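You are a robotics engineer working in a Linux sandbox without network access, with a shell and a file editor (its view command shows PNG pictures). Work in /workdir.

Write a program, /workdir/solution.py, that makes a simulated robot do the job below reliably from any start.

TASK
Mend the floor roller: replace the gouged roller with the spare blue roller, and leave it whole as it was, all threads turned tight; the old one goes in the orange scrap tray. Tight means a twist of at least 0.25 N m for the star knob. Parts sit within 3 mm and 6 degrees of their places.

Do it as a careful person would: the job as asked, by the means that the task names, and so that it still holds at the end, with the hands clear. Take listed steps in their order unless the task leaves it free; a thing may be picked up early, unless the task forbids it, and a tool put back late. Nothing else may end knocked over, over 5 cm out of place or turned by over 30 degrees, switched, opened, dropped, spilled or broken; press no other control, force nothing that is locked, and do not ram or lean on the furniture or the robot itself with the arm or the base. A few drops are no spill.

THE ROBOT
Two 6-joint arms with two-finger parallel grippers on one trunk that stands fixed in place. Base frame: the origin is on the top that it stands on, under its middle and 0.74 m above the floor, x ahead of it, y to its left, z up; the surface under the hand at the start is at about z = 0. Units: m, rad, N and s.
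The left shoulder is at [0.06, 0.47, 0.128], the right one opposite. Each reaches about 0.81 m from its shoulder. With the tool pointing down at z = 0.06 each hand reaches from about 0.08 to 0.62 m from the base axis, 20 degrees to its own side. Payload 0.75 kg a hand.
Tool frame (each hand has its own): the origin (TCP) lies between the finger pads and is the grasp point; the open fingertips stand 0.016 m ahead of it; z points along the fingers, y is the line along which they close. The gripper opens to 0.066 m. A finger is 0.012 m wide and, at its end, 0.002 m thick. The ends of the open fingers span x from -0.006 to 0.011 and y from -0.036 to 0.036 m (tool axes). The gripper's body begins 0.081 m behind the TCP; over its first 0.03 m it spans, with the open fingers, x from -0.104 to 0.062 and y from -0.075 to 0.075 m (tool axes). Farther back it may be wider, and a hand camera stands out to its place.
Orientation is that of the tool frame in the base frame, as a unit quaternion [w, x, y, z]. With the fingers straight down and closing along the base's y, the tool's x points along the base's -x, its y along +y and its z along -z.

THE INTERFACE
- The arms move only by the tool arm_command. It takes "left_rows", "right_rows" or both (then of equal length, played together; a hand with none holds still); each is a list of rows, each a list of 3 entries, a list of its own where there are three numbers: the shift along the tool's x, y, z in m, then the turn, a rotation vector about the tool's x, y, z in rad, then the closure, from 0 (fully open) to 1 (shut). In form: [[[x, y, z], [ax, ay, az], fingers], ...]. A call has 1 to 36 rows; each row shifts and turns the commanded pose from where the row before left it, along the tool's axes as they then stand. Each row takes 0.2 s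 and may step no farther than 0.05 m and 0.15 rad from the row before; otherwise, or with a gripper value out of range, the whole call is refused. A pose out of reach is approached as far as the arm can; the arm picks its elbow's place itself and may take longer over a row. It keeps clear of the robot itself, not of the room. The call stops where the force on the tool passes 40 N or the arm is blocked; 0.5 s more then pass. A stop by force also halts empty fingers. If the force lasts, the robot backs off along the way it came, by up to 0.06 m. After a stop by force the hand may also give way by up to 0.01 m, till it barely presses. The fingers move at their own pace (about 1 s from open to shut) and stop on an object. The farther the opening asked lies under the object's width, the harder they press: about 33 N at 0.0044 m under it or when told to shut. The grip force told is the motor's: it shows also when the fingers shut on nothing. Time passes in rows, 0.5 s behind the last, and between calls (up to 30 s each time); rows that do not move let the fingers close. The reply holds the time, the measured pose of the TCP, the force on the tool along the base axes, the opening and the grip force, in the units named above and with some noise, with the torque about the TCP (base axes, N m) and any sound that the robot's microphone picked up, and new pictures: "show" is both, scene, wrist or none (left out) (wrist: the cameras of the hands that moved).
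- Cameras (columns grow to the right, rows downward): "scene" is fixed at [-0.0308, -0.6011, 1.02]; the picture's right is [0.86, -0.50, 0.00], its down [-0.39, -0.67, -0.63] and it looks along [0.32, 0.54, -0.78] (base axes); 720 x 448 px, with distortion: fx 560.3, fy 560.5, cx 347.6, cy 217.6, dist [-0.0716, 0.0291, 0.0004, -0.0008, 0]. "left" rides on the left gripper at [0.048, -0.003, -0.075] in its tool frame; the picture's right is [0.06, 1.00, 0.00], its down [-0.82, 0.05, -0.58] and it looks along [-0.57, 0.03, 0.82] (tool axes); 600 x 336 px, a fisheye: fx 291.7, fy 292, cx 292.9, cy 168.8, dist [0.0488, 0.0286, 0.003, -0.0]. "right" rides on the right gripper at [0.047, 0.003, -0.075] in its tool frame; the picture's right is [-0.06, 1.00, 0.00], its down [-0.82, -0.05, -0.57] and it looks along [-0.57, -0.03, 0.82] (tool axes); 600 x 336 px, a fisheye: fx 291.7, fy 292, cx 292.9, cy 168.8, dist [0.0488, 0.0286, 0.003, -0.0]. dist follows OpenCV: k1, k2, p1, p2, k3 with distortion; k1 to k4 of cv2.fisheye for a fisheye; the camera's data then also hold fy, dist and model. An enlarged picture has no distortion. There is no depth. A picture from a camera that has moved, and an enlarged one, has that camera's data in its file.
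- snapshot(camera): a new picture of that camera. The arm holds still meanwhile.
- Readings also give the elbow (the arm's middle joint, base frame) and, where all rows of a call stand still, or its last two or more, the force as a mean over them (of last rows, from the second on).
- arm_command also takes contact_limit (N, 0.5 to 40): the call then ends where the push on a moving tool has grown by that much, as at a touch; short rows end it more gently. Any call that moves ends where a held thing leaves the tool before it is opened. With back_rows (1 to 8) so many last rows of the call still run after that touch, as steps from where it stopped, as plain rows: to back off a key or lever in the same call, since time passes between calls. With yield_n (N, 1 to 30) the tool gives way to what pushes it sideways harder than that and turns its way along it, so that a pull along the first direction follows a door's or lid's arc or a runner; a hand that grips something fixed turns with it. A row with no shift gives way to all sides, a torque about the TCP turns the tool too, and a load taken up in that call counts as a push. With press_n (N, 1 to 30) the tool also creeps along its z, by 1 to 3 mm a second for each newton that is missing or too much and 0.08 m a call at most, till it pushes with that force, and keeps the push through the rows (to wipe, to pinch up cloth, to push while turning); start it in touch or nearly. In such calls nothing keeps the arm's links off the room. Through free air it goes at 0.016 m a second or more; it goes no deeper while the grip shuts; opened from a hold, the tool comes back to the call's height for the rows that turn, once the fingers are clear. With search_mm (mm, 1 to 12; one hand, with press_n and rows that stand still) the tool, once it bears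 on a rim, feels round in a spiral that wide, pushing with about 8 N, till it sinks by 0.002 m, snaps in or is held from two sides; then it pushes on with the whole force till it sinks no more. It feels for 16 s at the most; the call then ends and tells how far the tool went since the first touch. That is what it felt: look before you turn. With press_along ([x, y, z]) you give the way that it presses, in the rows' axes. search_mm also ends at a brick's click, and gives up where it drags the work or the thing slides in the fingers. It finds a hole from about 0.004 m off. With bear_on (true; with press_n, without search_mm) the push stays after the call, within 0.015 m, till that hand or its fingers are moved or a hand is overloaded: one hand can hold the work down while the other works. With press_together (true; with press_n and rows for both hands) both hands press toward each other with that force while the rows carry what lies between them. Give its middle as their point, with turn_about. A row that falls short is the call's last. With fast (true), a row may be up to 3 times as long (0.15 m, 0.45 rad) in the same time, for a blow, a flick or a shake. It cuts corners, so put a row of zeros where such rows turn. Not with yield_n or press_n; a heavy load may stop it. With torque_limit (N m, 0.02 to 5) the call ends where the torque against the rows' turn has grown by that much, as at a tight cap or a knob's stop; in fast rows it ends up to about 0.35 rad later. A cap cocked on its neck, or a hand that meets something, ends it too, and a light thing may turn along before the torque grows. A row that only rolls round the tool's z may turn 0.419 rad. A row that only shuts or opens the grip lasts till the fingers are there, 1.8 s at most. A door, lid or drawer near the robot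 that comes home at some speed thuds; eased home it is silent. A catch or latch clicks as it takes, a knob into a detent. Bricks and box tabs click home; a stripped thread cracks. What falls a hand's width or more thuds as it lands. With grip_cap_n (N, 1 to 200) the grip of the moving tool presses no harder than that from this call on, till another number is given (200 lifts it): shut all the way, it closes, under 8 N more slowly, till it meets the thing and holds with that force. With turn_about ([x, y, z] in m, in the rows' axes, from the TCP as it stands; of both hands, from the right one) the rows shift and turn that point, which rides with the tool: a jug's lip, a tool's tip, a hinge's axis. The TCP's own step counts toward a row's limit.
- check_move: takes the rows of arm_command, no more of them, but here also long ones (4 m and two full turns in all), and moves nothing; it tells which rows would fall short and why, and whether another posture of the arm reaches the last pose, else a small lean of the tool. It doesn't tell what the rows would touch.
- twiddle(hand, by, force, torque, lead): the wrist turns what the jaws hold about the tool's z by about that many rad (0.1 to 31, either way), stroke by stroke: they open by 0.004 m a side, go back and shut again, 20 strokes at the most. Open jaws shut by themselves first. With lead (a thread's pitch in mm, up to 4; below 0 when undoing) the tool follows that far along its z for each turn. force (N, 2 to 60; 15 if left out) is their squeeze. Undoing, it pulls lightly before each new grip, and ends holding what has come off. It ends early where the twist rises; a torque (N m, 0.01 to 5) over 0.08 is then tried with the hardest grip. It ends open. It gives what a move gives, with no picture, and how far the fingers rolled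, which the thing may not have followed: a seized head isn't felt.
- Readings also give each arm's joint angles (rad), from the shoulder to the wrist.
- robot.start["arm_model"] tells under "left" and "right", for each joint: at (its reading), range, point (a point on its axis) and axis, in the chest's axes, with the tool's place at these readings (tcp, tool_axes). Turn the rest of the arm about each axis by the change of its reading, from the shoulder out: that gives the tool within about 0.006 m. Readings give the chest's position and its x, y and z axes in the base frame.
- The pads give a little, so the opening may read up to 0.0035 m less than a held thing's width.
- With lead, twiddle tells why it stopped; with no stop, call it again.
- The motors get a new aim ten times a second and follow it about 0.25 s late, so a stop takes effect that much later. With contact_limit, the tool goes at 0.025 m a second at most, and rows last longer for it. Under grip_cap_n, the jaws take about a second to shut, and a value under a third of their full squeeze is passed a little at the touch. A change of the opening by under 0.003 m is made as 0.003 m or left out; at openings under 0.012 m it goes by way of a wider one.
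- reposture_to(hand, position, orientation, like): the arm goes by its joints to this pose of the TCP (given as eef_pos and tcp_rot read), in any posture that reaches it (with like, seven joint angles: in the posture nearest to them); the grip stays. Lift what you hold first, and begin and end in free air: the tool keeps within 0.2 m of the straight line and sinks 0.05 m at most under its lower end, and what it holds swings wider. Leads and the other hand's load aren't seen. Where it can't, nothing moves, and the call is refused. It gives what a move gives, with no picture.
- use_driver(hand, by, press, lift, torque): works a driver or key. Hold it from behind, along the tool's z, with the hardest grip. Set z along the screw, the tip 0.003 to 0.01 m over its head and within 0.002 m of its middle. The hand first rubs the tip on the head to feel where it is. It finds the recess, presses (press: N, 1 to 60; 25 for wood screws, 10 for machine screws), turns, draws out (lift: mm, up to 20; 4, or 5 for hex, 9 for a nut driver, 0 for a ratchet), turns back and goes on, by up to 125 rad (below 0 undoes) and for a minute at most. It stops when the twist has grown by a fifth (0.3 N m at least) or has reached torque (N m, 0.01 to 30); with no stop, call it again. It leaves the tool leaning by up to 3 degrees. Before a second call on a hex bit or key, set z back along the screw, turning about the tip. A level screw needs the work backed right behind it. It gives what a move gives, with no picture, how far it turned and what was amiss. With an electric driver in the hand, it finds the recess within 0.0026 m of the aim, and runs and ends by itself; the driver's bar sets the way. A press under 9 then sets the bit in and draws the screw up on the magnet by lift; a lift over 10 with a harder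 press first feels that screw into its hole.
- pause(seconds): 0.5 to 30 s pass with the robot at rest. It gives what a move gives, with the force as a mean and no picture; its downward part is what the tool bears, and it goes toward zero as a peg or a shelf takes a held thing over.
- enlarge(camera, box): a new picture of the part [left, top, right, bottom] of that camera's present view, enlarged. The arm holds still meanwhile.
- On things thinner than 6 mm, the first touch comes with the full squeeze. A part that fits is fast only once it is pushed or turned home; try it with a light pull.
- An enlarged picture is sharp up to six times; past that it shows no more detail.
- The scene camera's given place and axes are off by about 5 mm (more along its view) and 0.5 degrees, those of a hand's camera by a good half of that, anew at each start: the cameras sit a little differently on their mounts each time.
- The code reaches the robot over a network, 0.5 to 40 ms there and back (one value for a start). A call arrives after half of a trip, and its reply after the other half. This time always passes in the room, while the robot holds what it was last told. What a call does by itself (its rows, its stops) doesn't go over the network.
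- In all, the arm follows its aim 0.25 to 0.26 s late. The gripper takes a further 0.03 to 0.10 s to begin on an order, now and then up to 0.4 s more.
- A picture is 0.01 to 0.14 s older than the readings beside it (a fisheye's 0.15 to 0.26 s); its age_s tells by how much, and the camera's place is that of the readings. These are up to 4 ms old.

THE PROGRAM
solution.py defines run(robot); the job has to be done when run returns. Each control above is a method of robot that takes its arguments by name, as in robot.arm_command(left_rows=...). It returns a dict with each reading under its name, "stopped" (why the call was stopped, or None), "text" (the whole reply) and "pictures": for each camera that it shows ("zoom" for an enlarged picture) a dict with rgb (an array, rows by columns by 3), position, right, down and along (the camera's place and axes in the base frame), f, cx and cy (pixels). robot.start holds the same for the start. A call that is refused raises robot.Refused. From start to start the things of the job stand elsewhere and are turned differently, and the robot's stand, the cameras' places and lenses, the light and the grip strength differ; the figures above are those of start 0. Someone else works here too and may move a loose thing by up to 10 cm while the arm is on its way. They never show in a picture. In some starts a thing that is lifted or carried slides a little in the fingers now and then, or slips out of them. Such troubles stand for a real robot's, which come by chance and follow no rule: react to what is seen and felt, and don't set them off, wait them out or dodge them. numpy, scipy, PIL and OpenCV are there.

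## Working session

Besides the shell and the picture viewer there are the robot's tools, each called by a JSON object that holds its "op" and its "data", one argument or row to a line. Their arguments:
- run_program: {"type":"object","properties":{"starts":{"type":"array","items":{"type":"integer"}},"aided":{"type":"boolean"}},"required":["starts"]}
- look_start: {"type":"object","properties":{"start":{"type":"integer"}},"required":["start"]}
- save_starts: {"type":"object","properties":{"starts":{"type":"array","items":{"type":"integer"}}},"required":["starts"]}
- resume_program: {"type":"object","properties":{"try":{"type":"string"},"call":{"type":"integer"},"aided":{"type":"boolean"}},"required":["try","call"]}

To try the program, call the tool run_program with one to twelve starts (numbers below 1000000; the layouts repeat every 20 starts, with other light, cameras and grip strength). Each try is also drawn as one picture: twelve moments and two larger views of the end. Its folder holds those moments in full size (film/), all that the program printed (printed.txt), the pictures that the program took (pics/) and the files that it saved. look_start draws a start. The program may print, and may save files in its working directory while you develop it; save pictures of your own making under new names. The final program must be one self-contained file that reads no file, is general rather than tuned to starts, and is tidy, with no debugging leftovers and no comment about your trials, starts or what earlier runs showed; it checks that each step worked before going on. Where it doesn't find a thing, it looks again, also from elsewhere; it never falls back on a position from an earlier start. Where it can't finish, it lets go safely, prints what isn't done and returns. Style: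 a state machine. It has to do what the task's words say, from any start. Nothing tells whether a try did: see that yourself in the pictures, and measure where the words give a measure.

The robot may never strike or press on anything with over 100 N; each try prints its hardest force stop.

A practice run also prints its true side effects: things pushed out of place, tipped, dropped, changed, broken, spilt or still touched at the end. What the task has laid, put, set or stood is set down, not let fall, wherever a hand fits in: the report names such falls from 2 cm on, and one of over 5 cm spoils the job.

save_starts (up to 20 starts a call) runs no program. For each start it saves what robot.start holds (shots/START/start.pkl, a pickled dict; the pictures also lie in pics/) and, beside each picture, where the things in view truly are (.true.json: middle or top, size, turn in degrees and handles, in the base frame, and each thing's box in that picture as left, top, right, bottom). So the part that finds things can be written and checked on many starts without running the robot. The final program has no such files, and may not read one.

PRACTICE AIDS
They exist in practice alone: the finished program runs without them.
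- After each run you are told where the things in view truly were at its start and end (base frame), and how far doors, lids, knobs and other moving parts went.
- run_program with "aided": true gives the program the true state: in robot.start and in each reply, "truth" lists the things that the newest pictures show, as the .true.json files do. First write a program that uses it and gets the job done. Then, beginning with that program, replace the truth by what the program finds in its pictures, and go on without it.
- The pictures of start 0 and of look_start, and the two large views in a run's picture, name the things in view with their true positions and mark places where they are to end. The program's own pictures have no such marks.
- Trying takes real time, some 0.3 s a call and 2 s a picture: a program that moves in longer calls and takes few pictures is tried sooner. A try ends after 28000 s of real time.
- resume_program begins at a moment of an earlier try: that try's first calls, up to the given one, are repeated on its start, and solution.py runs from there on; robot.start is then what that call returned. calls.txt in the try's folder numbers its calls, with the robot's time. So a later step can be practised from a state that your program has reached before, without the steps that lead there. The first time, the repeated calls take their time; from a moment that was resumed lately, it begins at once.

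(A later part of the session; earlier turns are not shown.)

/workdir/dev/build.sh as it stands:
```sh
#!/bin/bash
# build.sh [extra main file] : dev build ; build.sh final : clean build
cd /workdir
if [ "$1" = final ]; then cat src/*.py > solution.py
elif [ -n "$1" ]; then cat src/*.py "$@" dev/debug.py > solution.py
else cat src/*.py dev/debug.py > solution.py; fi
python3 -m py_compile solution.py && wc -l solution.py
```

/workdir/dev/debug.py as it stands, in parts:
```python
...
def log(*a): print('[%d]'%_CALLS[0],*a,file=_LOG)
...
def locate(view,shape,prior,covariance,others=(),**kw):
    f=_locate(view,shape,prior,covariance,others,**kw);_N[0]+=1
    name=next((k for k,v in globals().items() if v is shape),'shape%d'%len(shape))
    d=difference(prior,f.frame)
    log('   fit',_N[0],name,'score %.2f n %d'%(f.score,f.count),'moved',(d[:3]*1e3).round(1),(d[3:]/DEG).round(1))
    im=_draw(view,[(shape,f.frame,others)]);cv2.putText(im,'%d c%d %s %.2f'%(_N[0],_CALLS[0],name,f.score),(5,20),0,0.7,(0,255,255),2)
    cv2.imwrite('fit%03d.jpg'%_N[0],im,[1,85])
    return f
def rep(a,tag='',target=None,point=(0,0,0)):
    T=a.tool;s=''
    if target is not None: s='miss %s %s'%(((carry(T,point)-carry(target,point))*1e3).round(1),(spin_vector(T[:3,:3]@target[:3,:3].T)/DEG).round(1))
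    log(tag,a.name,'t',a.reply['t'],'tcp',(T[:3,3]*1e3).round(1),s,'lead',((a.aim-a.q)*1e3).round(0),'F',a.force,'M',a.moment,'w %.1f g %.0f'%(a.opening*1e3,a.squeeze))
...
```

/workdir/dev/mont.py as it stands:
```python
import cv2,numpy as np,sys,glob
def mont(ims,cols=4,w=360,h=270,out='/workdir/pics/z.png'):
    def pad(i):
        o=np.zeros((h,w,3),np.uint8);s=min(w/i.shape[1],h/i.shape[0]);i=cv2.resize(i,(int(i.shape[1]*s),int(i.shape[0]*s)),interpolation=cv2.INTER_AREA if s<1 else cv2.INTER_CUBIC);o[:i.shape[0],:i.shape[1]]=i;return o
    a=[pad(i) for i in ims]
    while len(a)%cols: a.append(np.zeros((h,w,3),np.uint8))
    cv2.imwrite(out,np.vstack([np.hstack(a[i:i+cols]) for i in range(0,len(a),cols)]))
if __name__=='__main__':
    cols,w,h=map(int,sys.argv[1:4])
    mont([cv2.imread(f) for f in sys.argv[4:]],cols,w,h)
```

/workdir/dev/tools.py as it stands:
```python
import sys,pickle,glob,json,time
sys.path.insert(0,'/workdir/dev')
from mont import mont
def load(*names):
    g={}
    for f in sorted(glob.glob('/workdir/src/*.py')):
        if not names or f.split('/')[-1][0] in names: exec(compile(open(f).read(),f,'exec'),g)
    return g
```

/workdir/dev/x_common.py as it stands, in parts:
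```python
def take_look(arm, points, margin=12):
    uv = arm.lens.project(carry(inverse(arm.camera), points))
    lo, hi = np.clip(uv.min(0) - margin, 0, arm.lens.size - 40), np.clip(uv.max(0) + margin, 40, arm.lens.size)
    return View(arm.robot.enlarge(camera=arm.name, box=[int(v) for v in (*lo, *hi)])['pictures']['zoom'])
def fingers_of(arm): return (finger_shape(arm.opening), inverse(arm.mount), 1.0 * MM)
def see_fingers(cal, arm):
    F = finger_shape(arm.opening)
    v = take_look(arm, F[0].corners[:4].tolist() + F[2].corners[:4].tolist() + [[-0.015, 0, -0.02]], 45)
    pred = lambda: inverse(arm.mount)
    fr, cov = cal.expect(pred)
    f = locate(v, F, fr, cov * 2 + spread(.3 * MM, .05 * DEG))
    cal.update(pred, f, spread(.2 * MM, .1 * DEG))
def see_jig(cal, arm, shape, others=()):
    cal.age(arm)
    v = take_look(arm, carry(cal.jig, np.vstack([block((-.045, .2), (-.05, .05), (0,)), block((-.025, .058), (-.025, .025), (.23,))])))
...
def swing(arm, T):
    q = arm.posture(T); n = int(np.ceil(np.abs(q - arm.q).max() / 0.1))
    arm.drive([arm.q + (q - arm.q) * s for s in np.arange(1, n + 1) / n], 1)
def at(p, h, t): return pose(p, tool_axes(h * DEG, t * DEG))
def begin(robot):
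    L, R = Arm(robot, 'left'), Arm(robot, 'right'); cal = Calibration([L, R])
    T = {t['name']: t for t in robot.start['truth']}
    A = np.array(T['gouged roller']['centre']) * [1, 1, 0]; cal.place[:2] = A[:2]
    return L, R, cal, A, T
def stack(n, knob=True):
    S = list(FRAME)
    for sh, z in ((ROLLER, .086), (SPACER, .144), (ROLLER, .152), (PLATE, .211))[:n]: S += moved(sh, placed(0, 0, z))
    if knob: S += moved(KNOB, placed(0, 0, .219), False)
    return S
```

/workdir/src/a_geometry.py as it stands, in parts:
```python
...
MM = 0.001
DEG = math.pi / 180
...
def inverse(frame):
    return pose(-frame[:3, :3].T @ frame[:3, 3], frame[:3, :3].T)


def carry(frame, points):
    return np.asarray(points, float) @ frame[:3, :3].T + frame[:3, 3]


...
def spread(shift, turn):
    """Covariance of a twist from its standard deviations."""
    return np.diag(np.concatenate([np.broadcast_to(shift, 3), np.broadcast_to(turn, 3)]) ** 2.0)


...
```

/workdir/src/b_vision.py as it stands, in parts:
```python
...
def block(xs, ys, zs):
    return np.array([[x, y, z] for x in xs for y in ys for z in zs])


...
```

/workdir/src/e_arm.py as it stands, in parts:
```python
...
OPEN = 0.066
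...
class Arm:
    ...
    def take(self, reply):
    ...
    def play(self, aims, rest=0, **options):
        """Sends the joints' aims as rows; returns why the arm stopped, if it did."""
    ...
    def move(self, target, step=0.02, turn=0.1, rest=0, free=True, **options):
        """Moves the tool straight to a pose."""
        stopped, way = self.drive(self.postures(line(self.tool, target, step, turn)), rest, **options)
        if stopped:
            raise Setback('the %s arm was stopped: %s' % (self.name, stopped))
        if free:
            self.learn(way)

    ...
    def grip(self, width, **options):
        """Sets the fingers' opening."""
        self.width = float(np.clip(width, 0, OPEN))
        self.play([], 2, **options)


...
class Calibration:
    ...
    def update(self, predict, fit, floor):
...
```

View /workdir/pics/z.png

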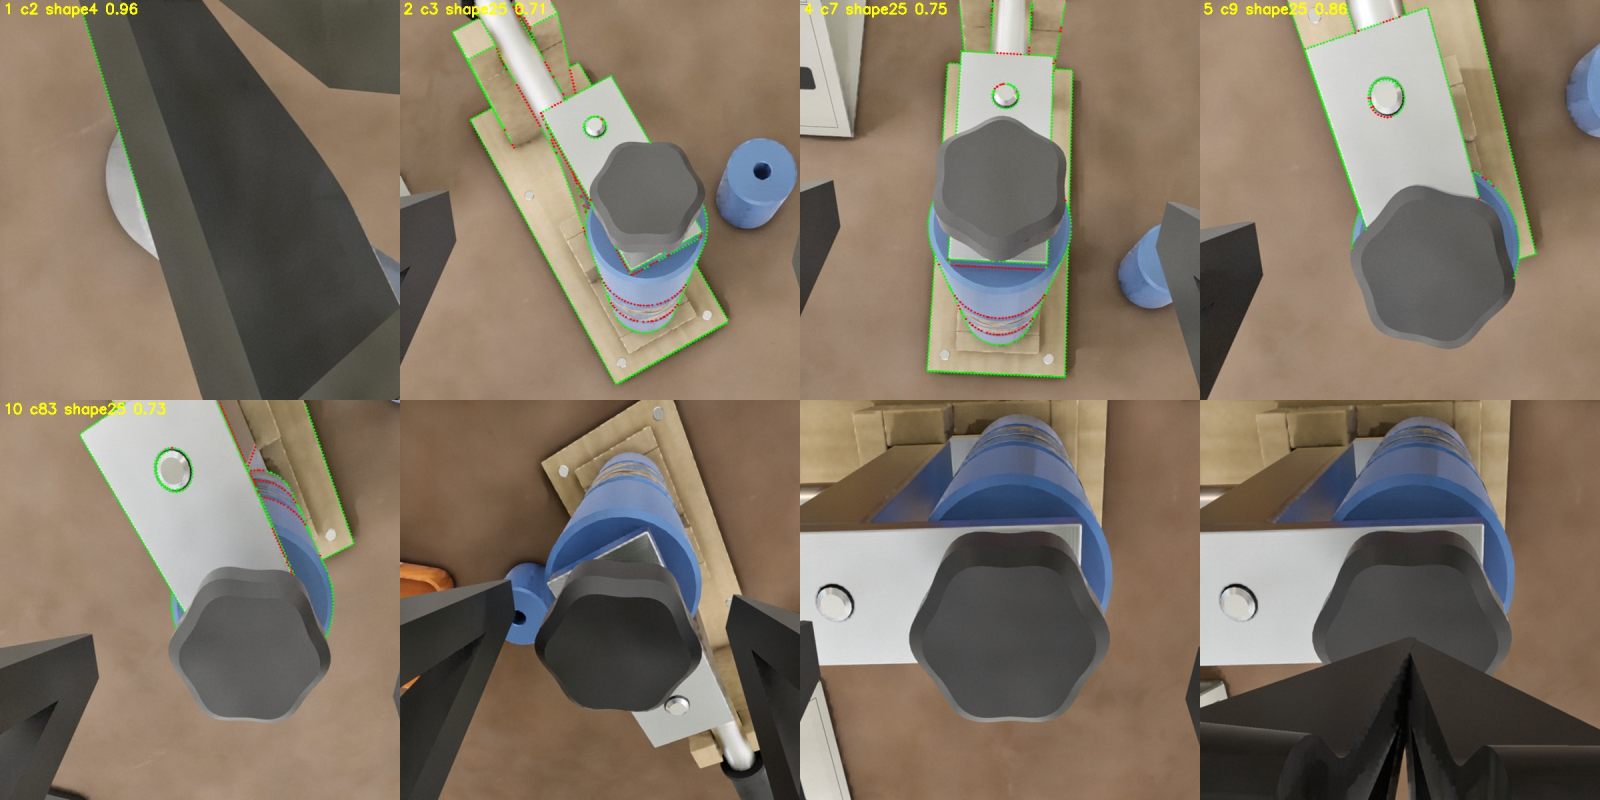

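View /workdir/runs/006_start1/film.png

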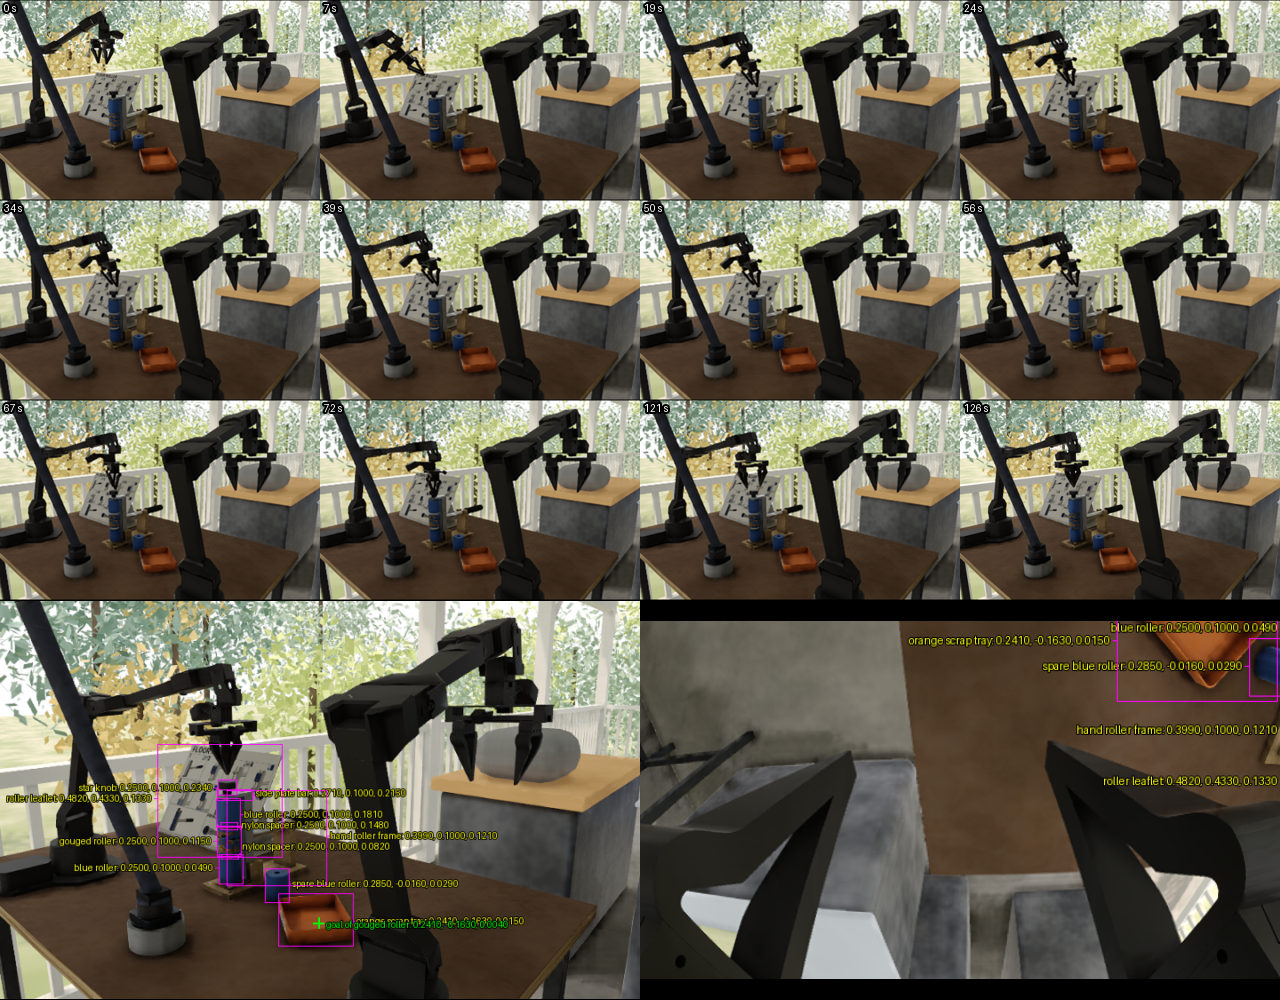

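```bash
cd /workdir && python3 - <<'E'
import re
s=open('dev/x_common.py').read()
s=s.replace("v = take_look(arm, F[0].corners[:4].tolist() + F[2].corners[:4].tolist() + [[-0.015, 0, -0.02]], 45)","v = take_look(arm, carry(arm.tool, F[0].corners[:4].tolist() + F[2].corners[:4].tolist() + [[-0.015, 0, -0.02]]), 25)")
s=s.replace("    cal.update(pred, f, spread(.2 * MM, .1 * DEG))\n","    cal.update(pred, f, spread(.2 * MM, .1 * DEG))\n    log('mount', (arm.errors[12:15] * 1e3).round(2), (arm.errors[15:] / DEG).round(2), np.sqrt(np.diag(cal.covariance))[12:18] * 1e3)\n")
open('dev/x_common.py','w').write(s)
E
cat > dev/x2.py <<'E'
def run(robot):
    L, R, cal, A, T = begin(robot)
    S = stack(4)
    swing(L, at(A + [-.04, .03, .33], -30, 40))
    see_fingers(cal, L); L.grip(.03); see_fingers(cal, L); L.grip(.012); see_fingers(cal, L); L.grip(OPEN); see_jig(cal, L, S)
    for d, h, t in (((-.02, .05, .29), -55, 55), ((-.03, 0, .29), 0, 45), ((-.0, .0, .29), -20, 15), ((-.03, 0, .27), -10, 50)):
        tg = at(A + d, h, t); L.move(tg, rest=1); rep(L, 'moved', tg); see_jig(cal, L, S)
    a0 = L.q + L.lead.mean(0); D = []
    def note(tag, look=False):
        fr = None
        if look:
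            v = take_look(L, carry(cal.jig, np.vstack([block((-.045, .1), (-.05, .05), (0,)), block((-.025, .058), (-.025, .025), (.23,))])))
            fr = locate(v, S, inverse(L.camera) @ cal.jig, spread(1.5 * MM, .3 * DEG), [fingers_of(L)]).frame
        D.append(dict(tag=tag, t=L.reply['t'], aim=L.aim.copy(), q=L.q.copy(), raw=L.reply['left_joint angles'], F=L.force, M=L.moment, fr=fr, cam=L.camera, jig=cal.jig))
    seq = list(np.arange(0, 2.01, .2)) + list(np.arange(1.8, -2.01, -.2)) + list(np.arange(-1.8, 2.01, .2))
    for i, s in enumerate(seq):
        L.play([a0 + s * L.BAND]); note('ramp', i % 4 == 2)
    for k in range(3):
        L.take(robot.pause(seconds=2)); note('pause')
    for s in (-1.5, 1.5, -1.5, 1.5, -3, 3, -3, 3):
        L.play([a0 + s * L.BAND]); note('step'); L.play([], 1); note('rest'); L.play([], 3); note('rest')
    rng = np.random.default_rng(0)
    for k in range(12):
        a = a0 + rng.normal(size=6) * .006
        amp = np.linspace(1.8, .6, 7) * (-1) ** np.arange(7) * (-1) ** k
        rep_ = 1 + k // 6
        L.play([a + s * L.BAND for s in np.repeat(amp, rep_)] + [a]); note('dither%d' % rep_)
    _pickle.dump(D, open('D.pkl', 'wb'))
E
dev/build.sh dev/x_common.py dev/x2.py
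```

```text
831 solution.py
```

{"op": "run_program", "data": {
  "starts": [1,4],
  "aided": true
}}

```text
start 1: the program ran to its end; ended at 127 s after 119 calls; force stops 0; side effects: none; picture: runs/007_start1/film.png
truly, at the start (base frame, m): blue roller middle [0.25, 0.1, 0.049], turned -90.0 degrees; nylon spacer middle [0.25, 0.1, 0.082], turned -90.0 degrees; spare blue roller middle [0.285, -0.016, 0.029], turned -58.0 degrees; nylon spacer middle [0.25, 0.1, 0.148], turned -90.0 degrees; blue roller middle [0.25, 0.1, 0.181], turned -90.0 degrees; side plate bar middle [0.271, 0.1, 0.215], turned -90.0 degrees; star knob middle [0.25, 0.1, 0.233], turned -90.0 degrees; gouged roller middle [0.25, 0.1, 0.115], turned -90.0 degrees; scrap top [0.241, -0.163, 0.004], turned -126.0 degrees; hand roller frame middle [0.4, 0.1, 0.121], turned -90.0 degrees; roller leaflet middle [0.482, 0.433, 0.133], turned -90.0 degrees; orange scrap tray middle [0.241, -0.163, 0.015], turned -126.0 degrees
truly, at the end (base frame, m): blue roller middle [0.25, 0.1, 0.049], turned -90.0 degrees; nylon spacer middle [0.25, 0.1, 0.082], turned -90.0 degrees; spare blue roller middle [0.285, -0.016, 0.029], turned -58.0 degrees; nylon spacer middle [0.25, 0.1, 0.148], turned -90.0 degrees; blue roller middle [0.25, 0.1, 0.181], turned -90.0 degrees; side plate bar middle [0.271, 0.1, 0.215], turned -90.0 degrees; star knob middle [0.25, 0.1, 0.233], turned -90.0 degrees; gouged roller middle [0.25, 0.1, 0.115], turned -90.0 degrees; scrap top [0.241, -0.163, 0.004], turned -126.0 degrees; hand roller frame middle [0.4, 0.1, 0.121], turned -90.0 degrees; orange scrap tray middle [0.241, -0.163, 0.015], turned -126.0 degrees
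real 84 s, calls 119

start 4: the program crashed; ended at 21 s after 13 calls; force stops 0; side effects: none; picture: runs/007_start4/film.png
truly, at the start (base frame, m): blue roller middle [0.3, 0.0, 0.049], turned -90.0 degrees; nylon spacer middle [0.3, 0.0, 0.082], turned -90.0 degrees; spare blue roller middle [0.199, -0.067, 0.029], turned -21.0 degrees; nylon spacer middle [0.3, 0.0, 0.148], turned -90.0 degrees; blue roller middle [0.3, 0.0, 0.181], turned -90.0 degrees; side plate bar middle [0.321, 0.0, 0.215], turned -90.0 degrees; star knob middle [0.3, 0.0, 0.233], turned -90.0 degrees; gouged roller middle [0.3, 0.0, 0.115], turned -90.0 degrees; scrap top [0.253, -0.28, 0.004], turned 46.0 degrees; roller leaflet middle [0.528, 0.359, 0.133], turned -106.0 degrees; hand roller frame middle [0.45, 0.0, 0.121], turned -90.0 degrees; orange scrap tray middle [0.253, -0.28, 0.015], turned 46.0 degrees
truly, at the end (base frame, m): blue roller middle [0.3, 0.0, 0.049], turned -90.0 degrees; nylon spacer middle [0.3, 0.0, 0.082], turned -90.0 degrees; spare blue roller middle [0.199, -0.067, 0.029], turned -21.0 degrees; nylon spacer middle [0.3, 0.0, 0.148], turned -90.0 degrees; blue roller middle [0.3, 0.0, 0.181], turned -90.0 degrees; side plate bar middle [0.321, 0.0, 0.215], turned -90.0 degrees; star knob middle [0.3, 0.0, 0.233], turned -90.0 degrees; gouged roller middle [0.3, 0.0, 0.115], turned -90.0 degrees; scrap top [0.253, -0.28, 0.004], turned 46.0 degrees; hand roller frame middle [0.45, 0.0, 0.121], turned -90.0 degrees; orange scrap tray middle [0.253, -0.28, 0.015], turned 46.0 degrees
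real 16 s, calls 13
Traceback (most recent call last):
  File "solution.py", line 830, in run
    try: _run(_Spy(robot))
         ~~~~^^^^^^^^^^^^^
  File "solution.py", line 765, in run
    tg = at(A + d, h, t); L.move(tg, rest=1); rep(L, 'moved', tg); see_jig(cal, L, S)
                          ~~~~~~^^^^^^^^^^^^
  File "solution.py", line 637, in move
    stopped, way = self.drive(self.postures(line(self.tool, target, step, turn)), rest, **options)
                              ~~~~~~~~~~~~~^^^^^^^^^^^^^^^^^^^^^^^^^^^^^^^^^^^^^
  File "solution.py", line 632, in postures
    raise Setback('a pose is out of the %s arm\'s reach' % self.name)
<run_path>.Setback: a pose is out of the left arm's reach
```

```bash
cd /workdir && grep -v "fit " runs/007_start1/log.txt | cut -c1-220 | head -30; grep  "fit " runs/007_start1/log.txt | head -8; grep -v "fit " runs/007_start4/log.txt | cut -c1-220 | head -30; python3 - <<'E'
import sys;sys.path.insert(0,'dev')
from tools import *
import numpy as np
np.set_printoptions(suppress=True,linewidth=220,precision=1)
g=load('a')
D=pickle.load(open('runs/007_start1/D.pkl','rb'))
a0=D[0]['aim']
for d in D:
    s=''
    if d['fr'] is not None:
        P=d['cam']@d['fr']; s=(g['carry'](P,[0,0,.22])-g['carry'](d['jig'],[0,0,.22]))*1e3
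    print('%-7s'%d['tag'],'%.1f'%d['t'],'aim',((d['aim']-a0)*1e3),'q',((d['q']-a0)*1e3),'lead',((d['aim']-d['q'])*1e3),d['F'],s)
E
```

```text
[2] mount [3.79 2.87 0.21] [-0.09 -0.1  -0.34] [0.2823 0.2861 0.2077 2.1858 2.0223 1.6293]
[4] mount [3.84 3.02 0.2 ] [ 0.02 -0.11 -0.41] [0.2001 0.209  0.1502 1.6201 1.4869 1.2328]
[6] mount [3.88 3.04 0.23] [ 0.05 -0.13 -0.43] [0.1703 0.1784 0.1346 1.4195 1.3269 1.0725]
[8] cal [ 0.14  0.   -0.03 -1.61  0.45 -1.21] [ 0.    0.   -0.   -0.01  0.   -0.01] [3.9 3.  0.2] [ 0.2527  0.1043 -0.0001  0.0246]
[9] moved left t 14.8 tcp [229.4 151.5 288.8] miss [-0.6  1.5 -1.2] [ 0.3 -0.3  0.4] lead [-13.  -5.   2.  31.  -9. -28.] F [ 1.5 -6.9  4. ] M [ 0.27 -0.03  0.11] w 65.9 g 0
[10] cal [ 0.06 -0.2   0.11 -1.13 -0.23 -2.5 ] [ 0.03  0.01 -0.02 -0.03  0.04 -0.05] [3.9 3.  0.2] [0.2512 0.1021 0.0002 0.0013]
[11] moved left t 18.0 tcp [217.2  99.2 284.4] miss [-2.8 -0.8 -5.6] [ 0.9  1.  -0.6] lead [ -1.   6. -14.   8.   3.  -1.] F [ 0.7 10.2 -5.5] M [-0.19 -0.12 -0.24] w 65.9 g 0
[12] cal [ 0.07 -0.17  0.06 -1.07 -0.25 -2.51] [ 0.02 -0.03 -0.    0.08 -0.    0.01] [3.9 3.  0.2] [0.2512 0.1018 0.0002 0.0009]
[13] moved left t 20.4 tcp [253.4 101.  290.7] miss [3.4 1.  0.7] [-0.1 -0.2 -0.3] lead [ -4.   7. -13.   9.   6.   0.] F [-5.7 10.  -7.4] M [-0.19 -0.2  -0.01] w 65.9 g 0
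[14] cal [ 0.08 -0.3   0.18 -1.15 -0.14 -2.41] [ 0.03  0.    0.02 -0.06  0.07 -0.07] [3.9 3.  0.3] [0.2513 0.1028 0.0003 0.0034]
[15] moved left t 22.9 tcp [217.2  99.1 269.6] miss [-2.8 -0.9 -0.4] [ 0.   0.3 -0.1] lead [-3.  5.  4. -2.  2.  2.] F [ 0.6 -0.9  3.9] M [-0.13  0.14 -0.16] w 65.9 g 0
[16] cal [ 0.08 -0.28  0.13 -1.08 -0.14 -2.45] [ 0.03  0.02 -0.05  0.18 -0.02  0.03] [3.9 3.  0.3] [0.2513 0.1027 0.0004 0.0029]
[2]    fit 1 shape4 score 0.92 n 159 moved [ 2.4 -3.8  1.6] [-0.4  0.1  0.3]
[4]    fit 2 shape4 score 0.88 n 267 moved [-0.1 -0.   0. ] [-0.1 -0.2  0.1]
[6]    fit 3 shape4 score 0.87 n 266 moved [ 0.  -0.  -0.2] [-0.1 -0.1  0.1]
[8]    fit 4 shape25 score 0.72 n 869 moved [-11.7  -4.6  -3.2] [-1.2  1.9  2. ]
[10]    fit 5 shape25 score 0.64 n 817 moved [-3.5 -0.2 -1.8] [ 0.1  0.7 -0.5]
[12]    fit 6 shape25 score 0.78 n 694 moved [1.3 0.3 0.3] [ 0.1 -0.1  0. ]
[14]    fit 7 shape25 score 0.88 n 429 moved [-0.1 -1.6 -0.1] [-0.3  0.1  0.1]
[16]    fit 8 shape25 score 0.76 n 670 moved [2.1 0.8 0.5] [ 0.1 -0.3 -0. ]
[3] mount [ 2.85  2.32 -0.65] [-0.05  0.23 -0.02] [0.2789 0.2867 0.2072 2.1461 1.9747 1.6259]
[5] mount [ 2.77  2.43 -0.89] [ 0.01  0.29 -0.05] [0.2    0.2103 0.1503 1.6203 1.4714 1.2343]
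[7] mount [ 2.77  2.43 -0.97] [ 0.02  0.29 -0.06] [0.1723 0.1795 0.1355 1.4193 1.3385 1.0847]
[9] cal [-0.25  0.01  0.05  1.52  1.27  0.21] [-0.    0.    0.    0.01  0.01  0.  ] [ 2.8  2.4 -1. ] [ 0.2915 -0.0038 -0.     -0.0155]
[10] moved left t 17.9 tcp [281.6  50.  281.6] miss [ 1.6 -0.  -8.4] [1.  0.1 0.1] lead [ -3. -20.  -1.  14.  -2.  -7.] F [  4.1 -11.4   3.6] M [0.17 0.07 0.08] w 65.7 g 0
[11] cal [-0.21  0.23 -0.3   1.23  1.68  0.5 ] [-0.01  0.04 -0.01 -0.1   0.02 -0.06] [ 2.8  2.4 -1. ] [ 0.292  -0.0035  0.0003 -0.0079]
[12] moved left t 21.1 tcp [267.5  -1.3 286. ] miss [-2.5 -1.3 -4. ] [ 0.8 -0.3 -0.4] lead [ -2.  -1. -20.   8.   5.   2.] F [-2.1 15.7 -6.5] M [-0.15  0.1  -0.16] w 65.7 g 0
[13] cal [-0.23  0.4  -0.46  1.32  1.54  0.34] [-0.   -0.02  0.01  0.04 -0.08 -0.1 ] [ 2.8  2.4 -1. ] [ 0.2923 -0.0046  0.0001 -0.009 ]
ramp    23.9 aim [0. 0. 0. 0. 0. 0.] q [ 4.8  2.   4.4 -3.8  3.1  0.1] lead [-4.8 -2.  -4.4  3.8 -3.1 -0.1] [-1.4 -0.1  0.6] 
ramp    24.7 aim [0.9 1.8 1.5 0.8 0.8 0.6] q [ 4.8  2.   4.4 -3.8  3.1  0.1] lead [-3.9 -0.2 -2.9  4.6 -2.3  0.5] [-0.5  0.8  0.7] 
ramp    25.4 aim [1.8 3.6 3.  1.6 1.6 1.2] q [ 4.8  2.5  3.8 -3.7  3.5  2.9] lead [-3.   1.1 -0.8  5.3 -1.9 -1.7] [-1.1 -4.9  3.9] [-0.4  0.1 -0.3]
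ramp    26.4 aim [2.7 5.4 4.5 2.4 2.4 1.8] q [ 4.9  1.9  5.3 -4.   2.9  2.4] lead [-2.2  3.5 -0.8  6.4 -0.5 -0.6] [0.9 0.4 1. ] 
ramp    27.1 aim [3.6 7.2 6.  3.2 3.2 2.4] q [ 6.5  2.8  6.2 -3.9  3.2  2.6] lead [-2.9  4.4 -0.2  7.1  0.  -0.2] [0.2 1.  2.1] 
ramp    27.8 aim [4.5 9.  7.5 4.  4.  3. ] q [ 8.4  6.1  5.7 -2.9  4.3  4.4] lead [-3.9  2.9  1.8  6.9 -0.3 -1.4] [0.3 1.  0.9] 
ramp    28.6 aim [ 5.4 10.8  9.   4.8  4.8  3.6] q [ 8.5  6.5  8.3 -2.5  4.6  3.2] lead [-3.1  4.3  0.7  7.3  0.2  0.4] [ 0.2 -2.8  3.4] [-0.4  0.2 -0.7]
ramp    29.7 aim [ 6.3 12.6 10.5  5.6  5.6  4.2] q [ 8.5  6.8  9.5 -1.7  5.3  5.2] lead [-2.2  5.8  1.   7.3  0.3 -1. ] [ 0.5 -1.1  3.3] 
ramp    30.4 aim [ 7.2 14.4 12.   6.4  6.4  4.8] q [ 8.5 13.   8.8  1.1  6.6  6.8] lead [-1.3  1.4  3.2  5.3 -0.2 -2. ] [0.8 2.8 1.5] 
ramp    31.2 aim [ 8.1 16.2 13.5  7.2  7.2  5.4] q [ 8.6 12.9  9.5  1.   6.3  6.2] lead [-0.5  3.3  4.   6.2  0.9 -0.8] [-0.2 -0.8  4.7] 
ramp    31.9 aim [ 9. 18. 15.  8.  8.  6.] q [ 8.7 12.8 13.4  2.   6.5  5.8] lead [0.3 5.2 1.6 6.  1.5 0.2] [ 0.8 -1.9  3.1] [-0.6  0.1 -0.7]
ramp    32.9 aim [ 8.1 16.2 13.5  7.2  7.2  5.4] q [ 9.2 14.2 14.3  1.9  8.5  6. ] lead [-1.1  2.  -0.8  5.3 -1.3 -0.6] [1.4 2.8 0.1] 
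ramp    33.6 aim [ 7.2 14.4 12.   6.4  6.4  4.8] q [ 9.4 15.2 14.1  1.8 10.9  6. ] lead [-2.2 -0.8 -2.1  4.6 -4.5 -1.2] [ 0.4  6.6 -2.5] 
ramp    34.4 aim [ 6.3 12.6 10.5  5.6  5.6  4.2] q [ 9.7 16.  13.5  1.1 12.2  5.8] lead [-3.4 -3.4 -3.   4.5 -6.6 -1.6] [ 0.   3.5 -1.9] 
ramp    35.1 aim [ 5.4 10.8  9.   4.8  4.8  3.6] q [ 9.6 15.6 13.4  1.4 12.4  4.6] lead [-4.2 -4.8 -4.4  3.4 -7.6 -1. ] [ 0.8  4.3 -3.1] [-0.3  0.2 -0.5]
ramp    36.2 aim [4.5 9.  7.5 4.  4.  3. ] q [ 9.6 15.1 13.2 -1.8 11.9  5. ] lead [-5.1 -6.1 -5.7  5.8 -7.9 -2. ] [ 0.  -0.7 -1.1] 
ramp    36.9 aim [3.6 7.2 6.  3.2 3.2 2.4] q [10.1 15.1 13.  -1.8 12.   5. ] lead [-6.5 -7.9 -7.   5.  -8.8 -2.6] [-1.2 -1.9 -1.3] 
ramp    37.6 aim [2.7 5.4 4.5 2.4 2.4 1.8] q [ 8.7 15.5 11.7 -1.6 12.3  5.2] lead [ -6.  -10.1  -7.2   4.   -9.9  -3.4] [-1.5  2.7 -4.2] 
ramp    38.4 aim [1.8 3.6 3.  1.6 1.6 1.2] q [ 9.1 15.3  6.  -2.6 12.   2.1] lead [ -7.3 -11.7  -3.    4.2 -10.4  -0.9] [-0.6  2.2 -5.4] [-0.4 -0.4 -0. ]
ramp    39.5 aim [0.9 1.8 1.5 0.8 0.8 0.6] q [ 7.5 14.8  5.9 -5.4  6.4  4.7] lead [ -6.6 -13.   -4.4   6.2  -5.6  -4.1] [ 0.2 -5.6 -0.3] 
ramp    40.2 aim [0. 0. 0. 0. 0. 0.] q [ 6.4 14.5  5.9 -5.3  6.2  3.2] lead [ -6.4 -14.5  -5.9   5.3  -6.2  -3.2] [-0.5 -3.7 -2.5] 
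ramp    41.0 aim [-0.9 -1.8 -1.5 -0.8 -0.8 -0.6] q [ 6.3 14.6  5.2 -9.6  6.4  6.6] lead [ -7.2 -16.4  -6.7   8.8  -7.2  -7.2] [ 0.  -4.1 -1.1] 
ramp    41.7 aim [-1.8 -3.6 -3.  -1.6 -1.6 -1.2] q [ 6.2 14.3  4.8 -9.8  6.5  6.3] lead [ -8.  -17.9  -7.8   8.2  -8.1  -7.5] [ 0.1  0.6 -4.9] [-0.2  0.1 -0.2]
ramp    42.8 aim [-2.7 -5.4 -4.5 -2.4 -2.4 -1.8] q [ 5.4 11.2  4.3 -9.4  3.9  4.5] lead [ -8.1 -16.6  -8.8   7.   -6.3  -6.3] [-0.5 -3.8 -3.2] 
ramp    43.5 aim [-3.6 -7.2 -6.  -3.2 -3.2 -2.4] q [ 3.9 11.   2.8 -9.1  3.6  4.6] lead [ -7.5 -18.2  -8.8   5.9  -6.8  -7. ] [-1.1 -1.6 -5.2] 
ramp    44.3 aim [-4.5 -9.  -7.5 -4.  -4.  -3. ] q [ 3.7  9.1  0.8 -9.1  3.5  2.6] lead [ -8.2 -18.1  -8.3   5.1  -7.5  -5.6] [-0.4 -0.6 -6.2] 
ramp    45.0 aim [ -5.4 -10.8  -9.   -4.8  -4.8  -3.6] q [ 3.4  2.8  0.4 -9.1  2.9  2.1] lead [ -8.8 -13.6  -9.4   4.3  -7.7  -5.7] [-0.5 -2.8 -3.4] [-0.3 -0.   0.1]
ramp    46.0 aim [ -6.3 -12.6 -10.5  -5.6  -5.6  -4.2] q [ 1.4  2.5 -3.1 -8.7  2.2 -0.2] lead [ -7.7 -15.1  -7.4   3.1  -7.8  -4. ] [-0.3 -1.1 -5.8] 
ramp    46.8 aim [ -7.2 -14.4 -12.   -6.4  -6.4  -4.8] q [  1.6   2.5  -3.3 -11.6   1.9  -0.9] lead [ -8.8 -16.9  -8.7   5.2  -8.3  -3.9] [-0.2 -2.7 -3.8] 
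ramp    47.5 aim [ -8.1 -16.2 -13.5  -7.2  -7.2  -5.4] q [  0.   -0.7  -4.8 -11.2   0.5  -1. ] lead [ -8.1 -15.5  -8.7   4.   -7.7  -4.4] [-1.6 -1.8 -5.2] 
ramp    48.2 aim [ -9. -18. -15.  -8.  -8.  -6.] q [ -2.2  -1.2  -6.  -11.    0.8  -2.6] lead [ -6.8 -16.8  -9.    3.   -8.8  -3.4] [-1.3 -2.2 -4.8] [-0.3  0.1 -0.3]
ramp    49.2 aim [ -8.1 -16.2 -13.5  -7.2  -7.2  -5.4] q [ -2.3  -2.2  -6.1 -11.   -0.6  -2.6] lead [ -5.8 -14.   -7.4   3.8  -6.6  -2.8] [-0.9 -4.1 -2.7] 
ramp    49.9 aim [ -7.2 -14.4 -12.   -6.4  -6.4  -4.8] q [ -2.1  -2.   -7.1 -10.9  -0.3  -1.9] lead [ -5.1 -12.4  -4.9   4.5  -6.1  -2.9] [-0.5 -2.1 -2.5] 
ramp    50.7 aim [ -6.3 -12.6 -10.5  -5.6  -5.6  -4.2] q [ -2.   -2.3  -7.  -11.2  -0.5  -2.8] lead [ -4.3 -10.3  -3.5   5.6  -5.1  -1.4] [ 0.7 -6.5  0.1] 
ramp    51.4 aim [ -5.4 -10.8  -9.   -4.8  -4.8  -3.6] q [ -2.   -2.3  -7.3 -11.2  -0.5   2.7] lead [-3.4 -8.5 -1.7  6.4 -4.3 -6.3] [ 0.  -9.   3.7] [-0.5 -0.3 -0.2]
ramp    52.4 aim [-4.5 -9.  -7.5 -4.  -4.  -3. ] q [ -0.6  -3.   -6.6 -11.2  -0.8   2.7] lead [-3.9 -6.  -0.9  7.2 -3.2 -5.7] [ 1.5 -2.7 -0.9] 
ramp    53.1 aim [-3.6 -7.2 -6.  -3.2 -3.2 -2.4] q [  0.6  -3.2  -5.8 -11.1  -0.2   4.3] lead [-4.2 -4.  -0.2  7.9 -3.  -6.7] [ 0.3 -4.4  1.7] 
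ramp    53.8 aim [-2.7 -5.4 -4.5 -2.4 -2.4 -1.8] q [ 0.6 -2.5 -6.3 -8.3  1.2  2.7] lead [-3.3 -2.9  1.8  5.9 -3.6 -4.5] [ 0.7 -3.2  0.2] 
ramp    54.5 aim [-1.8 -3.6 -3.  -1.6 -1.6 -1.2] q [ 2.2 -2.4 -5.9 -8.4  3.8  2.2] lead [-4.  -1.2  2.9  6.8 -5.4 -3.4] [2.1 0.7 0.6] [-0.7  0.1 -0.6]
ramp    55.6 aim [-0.9 -1.8 -1.5 -0.8 -0.8 -0.6] q [ 4.4 -3.1 -3.  -8.3  4.   4.7] lead [-5.3  1.3  1.5  7.5 -4.8 -5.3] [ 0.6 -3.7  3.1] 
ramp    56.4 aim [ 0. -0.  0.  0.  0.  0.] q [ 5.7 -2.9  0.9 -8.7  4.   7.8] lead [-5.7  2.9 -0.9  8.7 -4.  -7.8] [ 0.2 -2.5  3. ] 
ramp    57.1 aim [0.9 1.8 1.5 0.8 0.8 0.6] q [ 5.7 -2.5  0.8 -8.8  4.6  7.5] lead [-4.8  4.3  0.7  9.6 -3.8 -6.9] [ 1.2 -0.7  3.1] 
ramp    57.8 aim [1.8 3.6 3.  1.6 1.6 1.2] q [ 5.6 -0.2  0.3 -5.6  7.2  3.2] lead [-3.8  3.8  2.7  7.2 -5.6 -2. ] [-0.4  2.8  0.7] [-0.4  0.  -0.5]
ramp    58.8 aim [2.7 5.4 4.5 2.4 2.4 1.8] q [ 5.7  1.4  0.2 -5.8  6.5  2.9] lead [-3.   4.   4.3  8.2 -4.1 -1.1] [0.4 1.2 2.1] 
ramp    59.5 aim [3.6 7.2 6.  3.2 3.2 2.4] q [ 5.5  6.8  0.3 -3.   7.6  4.4] lead [-1.9  0.4  5.7  6.2 -4.4 -2. ] [0.6 2.7 0.1] 
ramp    60.3 aim [4.5 9.  7.5 4.  4.  3. ] q [ 5.3  6.9  2.6 -3.   8.3  4. ] lead [-0.8  2.1  4.9  7.  -4.3 -1. ] [ 0.8 -2.1  3.1] 
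ramp    61.0 aim [ 5.4 10.8  9.   4.8  4.8  3.6] q [ 7.9  6.7  5.3 -3.1  8.   6.8] lead [-2.5  4.1  3.7  7.9 -3.2 -3.2] [ 1.2 -1.4  3.4] [-0.6  0.1 -0.7]
ramp    62.0 aim [ 6.3 12.6 10.5  5.6  5.6  4.2] q [ 8.8  8.6  6.2 -0.4 12.   6.7] lead [-2.5  4.   4.3  6.  -6.4 -2.5] [0.7 2.3 0.1] 
ramp    62.8 aim [ 7.2 14.4 12.   6.4  6.4  4.8] q [ 8.9 10.1  6.1 -0.4 12.6  6.8] lead [-1.7  4.3  5.9  6.8 -6.2 -2. ] [0.2 0.2 2.6] 
ramp    63.5 aim [ 8.1 16.2 13.5  7.2  7.2  5.4] q [10.6 10.7 11.5  0.4 11.7  9.7] lead [-2.5  5.5  2.   6.8 -4.5 -4.3] [ 0.3 -1.5  3.2] 
ramp    64.2 aim [ 9. 18. 15.  8.  8.  6.] q [10.1 15.4 11.9  3.2 13.  10. ] lead [-1.1  2.6  3.1  4.8 -5.  -4. ] [0.9 2.8 1.1] [-0.3  0.1 -0.8]
pause   67.0 aim [ 9. 18. 15.  8.  8.  6.] q [10.4 16.1 12.4  3.1 13.2  9.3] lead [-1.4  1.9  2.6  4.9 -5.2 -3.3] [0.  1.9 0.9] 
pause   69.6 aim [ 9. 18. 15.  8.  8.  6.] q [10.9 16.2 12.9  3.7 13.7 10.5] lead [-1.9  1.8  2.1  4.3 -5.7 -4.5] [0.1 2.2 0.8] 
pause   72.1 aim [ 9. 18. 15.  8.  8.  6.] q [11.2 17.5 12.5  3.3 15.1  9.6] lead [-2.2  0.5  2.5  4.7 -7.1 -3.6] [0.7 2.9 1.6] 
step    72.8 aim [ -6.8 -13.5 -11.2  -6.   -6.   -4.5] q [ 1.2  3.5 -4.5 -2.9  3.4 -2.8] lead [ -7.9 -17.   -6.7  -3.1  -9.4  -1.7] [ 0.3 -0.7 -4.2] 
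rest    73.5 aim [ -6.8 -13.5 -11.2  -6.   -6.   -4.5] q [ 0.6  2.3 -5.5 -2.4  3.1 -2.5] lead [ -7.4 -15.8  -5.7  -3.6  -9.1  -2. ] [-0.9 -1.  -4.7] 
rest    74.7 aim [ -6.8 -13.5 -11.2  -6.   -6.   -4.5] q [ 0.9  2.  -6.3 -3.1  3.3 -2.7] lead [ -7.6 -15.5  -5.   -2.9  -9.3  -1.8] [-1.4 -1.7 -4.3] 
step    75.4 aim [ 6.8 13.5 11.2  6.   6.   4.5] q [11.6  8.5  5.8 -2.   8.5  4.6] lead [-4.9  5.   5.5  8.  -2.5 -0.1] [ 0.9 -1.9  2.4] 
rest    76.1 aim [ 6.8 13.5 11.2  6.   6.   4.5] q [11.5  9.3  8.4 -2.3  7.9  6.5] lead [-4.7  4.2  2.8  8.3 -1.9 -2. ] [ 0.8 -0.6  3.4] 
rest    77.2 aim [ 6.8 13.5 11.2  6.   6.   4.5] q [11.4  9.5  9.  -2.1  7.8  6.7] lead [-4.6  4.   2.2  8.1 -1.8 -2.2] [0.5 0.7 2.9] 
step    77.9 aim [ -6.8 -13.5 -11.2  -6.   -6.   -4.5] q [  4.8  -2.5   3.  -10.6   5.    4. ] lead [-11.6 -11.  -14.3   4.6 -11.   -8.5] [-1.1 -1.2 -5.6] 
rest    78.7 aim [ -6.8 -13.5 -11.2  -6.   -6.   -4.5] q [  4.3  -2.8   1.4 -10.3   4.8   4.4] lead [-11.1 -10.7 -12.6   4.3 -10.8  -8.9] [-1.4 -0.6 -4.7] 
rest    79.8 aim [ -6.8 -13.5 -11.2  -6.   -6.   -4.5] q [  4.3  -3.3   0.9 -10.3   4.2   4.4] lead [-11.1 -10.2 -12.1   4.3 -10.2  -8.9] [-1.  -1.9 -4.3] 
step    80.5 aim [ 6.8 13.5 11.2  6.   6.   4.5] q [11.6  9.1  2.3 -1.4 13.3  4.1] lead [-4.8  4.4  8.9  7.4 -7.3  0.4] [ 1.  -1.6  3. ] 
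rest    81.2 aim [ 6.8 13.5 11.2  6.   6.   4.5] q [11.6  9.2  3.6 -1.6 13.5  4.2] lead [-4.9  4.3  7.6  7.6 -7.5  0.3] [ 1.2 -1.   3.8] 
rest    82.3 aim [ 6.8 13.5 11.2  6.   6.   4.5] q [11.9  8.9  4.8 -2.4 13.8  4.6] lead [-5.1  4.6  6.5  8.4 -7.8 -0.1] [0.9 0.5 3.8] 
step    83.1 aim [-13.5 -27.  -22.5 -12.  -12.   -9. ] q [ -2.2 -12.7 -11.8 -16.3   0.3  -5.9] lead [-11.3 -14.3 -10.7   4.3 -12.3  -3.1] [-1.4 -0.7 -4.5] 
rest    83.8 aim [-13.5 -27.  -22.5 -12.  -12.   -9. ] q [ -2.4 -13.2 -12.9 -16.4  -0.6  -6.2] lead [-11.1 -13.8  -9.6   4.4 -11.4  -2.8] [-1.1  0.  -5. ] 
rest    84.9 aim [-13.5 -27.  -22.5 -12.  -12.   -9. ] q [ -2.6 -13.3 -13.7 -16.7  -0.6  -6.5] lead [-10.9 -13.7  -8.8   4.7 -11.4  -2.5] [-0.3 -0.6 -3.7] 
step    85.7 aim [13.5 27.  22.5 12.  12.   9. ] q [18.8 19.8 22.8 -0.4 12.2 17.1] lead [-5.3  7.2 -0.3 12.4 -0.2 -8.1] [-0.3 -1.7  3.5] 
rest    86.4 aim [13.5 27.  22.5 12.  12.   9. ] q [18.3 21.7 25.6  4.1 11.9 16.6] lead [-4.8  5.3 -3.1  7.9  0.1 -7.6] [0.6 1.1 2. ] 
rest    87.5 aim [13.5 27.  22.5 12.  12.   9. ] q [18.2 22.1 25.7  4.4 12.6 16.4] lead [-4.7  4.9 -3.2  7.6 -0.6 -7.4] [1.4 1.7 1.8] 
step    88.2 aim [-13.5 -27.  -22.5 -12.  -12.   -9. ] q [-11.7 -10.7 -17.  -10.3  -7.2 -12.5] lead [ -1.8 -16.3  -5.5  -1.7  -4.8   3.5] [-0.4 -1.1 -3.9] 
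rest    88.9 aim [-13.5 -27.  -22.5 -12.  -12.   -9. ] q [-12.8 -10.3 -20.6 -12.9  -7.8 -13.9] lead [ -0.7 -16.7  -1.9   0.9  -4.2   4.9] [ 0.5  0.8 -4.8] 
rest    90.1 aim [-13.5 -27.  -22.5 -12.  -12.   -9. ] q [-12.9 -11.1 -21.  -12.7  -7.9 -14.3] lead [ -0.6 -15.9  -1.5   0.7  -4.1   5.3] [ 0.9 -1.  -3.2] 
step    90.8 aim [13.5 27.  22.5 12.  12.   9. ] q [14.3 21.3 13.3  4.1 12.1  2.5] lead [-0.8  5.7  9.2  7.9 -0.1  6.5] [ 0.7 -1.4  2.7] 
rest    91.5 aim [13.5 27.  22.5 12.  12.   9. ] q [13.6 21.2 15.1  4.5 11.3  2.9] lead [-0.1  5.8  7.4  7.5  0.7  6.1] [ 1.2 -0.8  2.2] 
rest    92.6 aim [13.5 27.  22.5 12.  12.   9. ] q [13.7 21.9 15.2  4.5 12.9  2.8] lead [-0.2  5.1  7.3  7.5 -0.9  6.2] [-0.2  0.3  3.1] 
dither1 94.8 aim [ 0.8 -0.8  3.8  0.6 -3.2  2.2] q [ 2.6  7.7 10.  -1.6  2.3  4.3] lead [-1.8 -8.5 -6.2  2.2 -5.6 -2.1] [ 0.  -1.4 -1. ] 
dither1 96.9 aim [ 7.8  5.7 -4.2 -7.6 -3.7  0.2] q [ 13.1   7.2   2.4 -12.    0.2   0. ] lead [-5.2 -1.5 -6.6  4.4 -3.9  0.2] [ 0.2 -0.1 -2.6] 
dither1 99.0 aim [-14.   -1.3  -7.5  -4.4  -3.3  -1.9] q [-8.1  3.9 -1.8 -7.8  2.7 -0.9] lead [-5.9 -5.2 -5.7  3.4 -5.9 -1. ] [ 0.2  4.3 -4.7] 
dither1 101.1 aim [ 2.5  6.3 -0.8  8.2 -4.   2.1] q [10.5  6.3  0.4  2.6  1.4  6.8] lead [-8.1 -0.1 -1.1  5.6 -5.4 -4.7] [-1.2 -5.6  3.9] 
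dither1 103.3 aim [ 5.4  0.6 -4.5 -5.5 -2.7  1.3] q [10.8  5.7  0.2 -7.2  2.7 -0.7] lead [-5.4 -5.1 -4.7  1.7 -5.4  2. ] [-0.8 -0.4 -2.7] 
dither1 105.4 aim [-6.1 -1.3 -1.   3.2  1.3  2.1] q [ 1.1  4.6 -1.8 -3.7  5.8  3.1] lead [-7.1 -5.9  0.8  6.9 -4.5 -1. ] [ 0.1 -6.9  2.1] 
dither2 108.9 aim [-3.9 -0.8  4.7  9.  -7.6  9.1] q [ 4.1  4.2  9.6  3.7 -3.4 11.1] lead [-8.  -5.  -4.9  5.3 -4.1 -2. ] [ 1.1 -0.7 -1.3] 
dither2 112.4 aim [ 8.1  4.7  1.6 -1.9  8.7 11.8] q [12.2  7.   7.1 -7.2 15.5 15.2] lead [-4.2 -2.3 -5.5  5.3 -6.8 -3.4] [ 1.   2.2 -3. ] 
dither2 116.0 aim [10.8  7.9  2.1 -7.2 -0.   3.9] q [ 13.9  11.8   7.9 -11.9   5.    4.1] lead [-3.1 -3.9 -5.7  4.7 -5.  -0.1] [-0.3  2.5 -3.2] 
dither2 119.5 aim [-7.7  2.4  2.6  4.2 -7.1 -4. ] q [ 0.1  1.6  8.2 -2.1 -3.3 -1.8] lead [-7.8  0.8 -5.6  6.3 -3.8 -2.1] [-0.4 -0.4  0.9] 
dither2 123.0 aim [-2.6 -7.  10.4 -3.   2.  -1.6] q [ 2.8 -2.7 15.3 -8.8  6.7  0.5] lead [-5.4 -4.3 -4.8  5.9 -4.7 -2. ] [-0.1  3.2 -2.3] 
dither2 126.6 aim [  9.5   7.9   3.8 -13.2   0.3   4.1] q [ 15.2  12.3   6.7 -17.1   5.1   5. ] lead [-5.7 -4.4 -2.9  3.9 -4.8 -0.9] [ 0.8  0.6 -1.2] 
```

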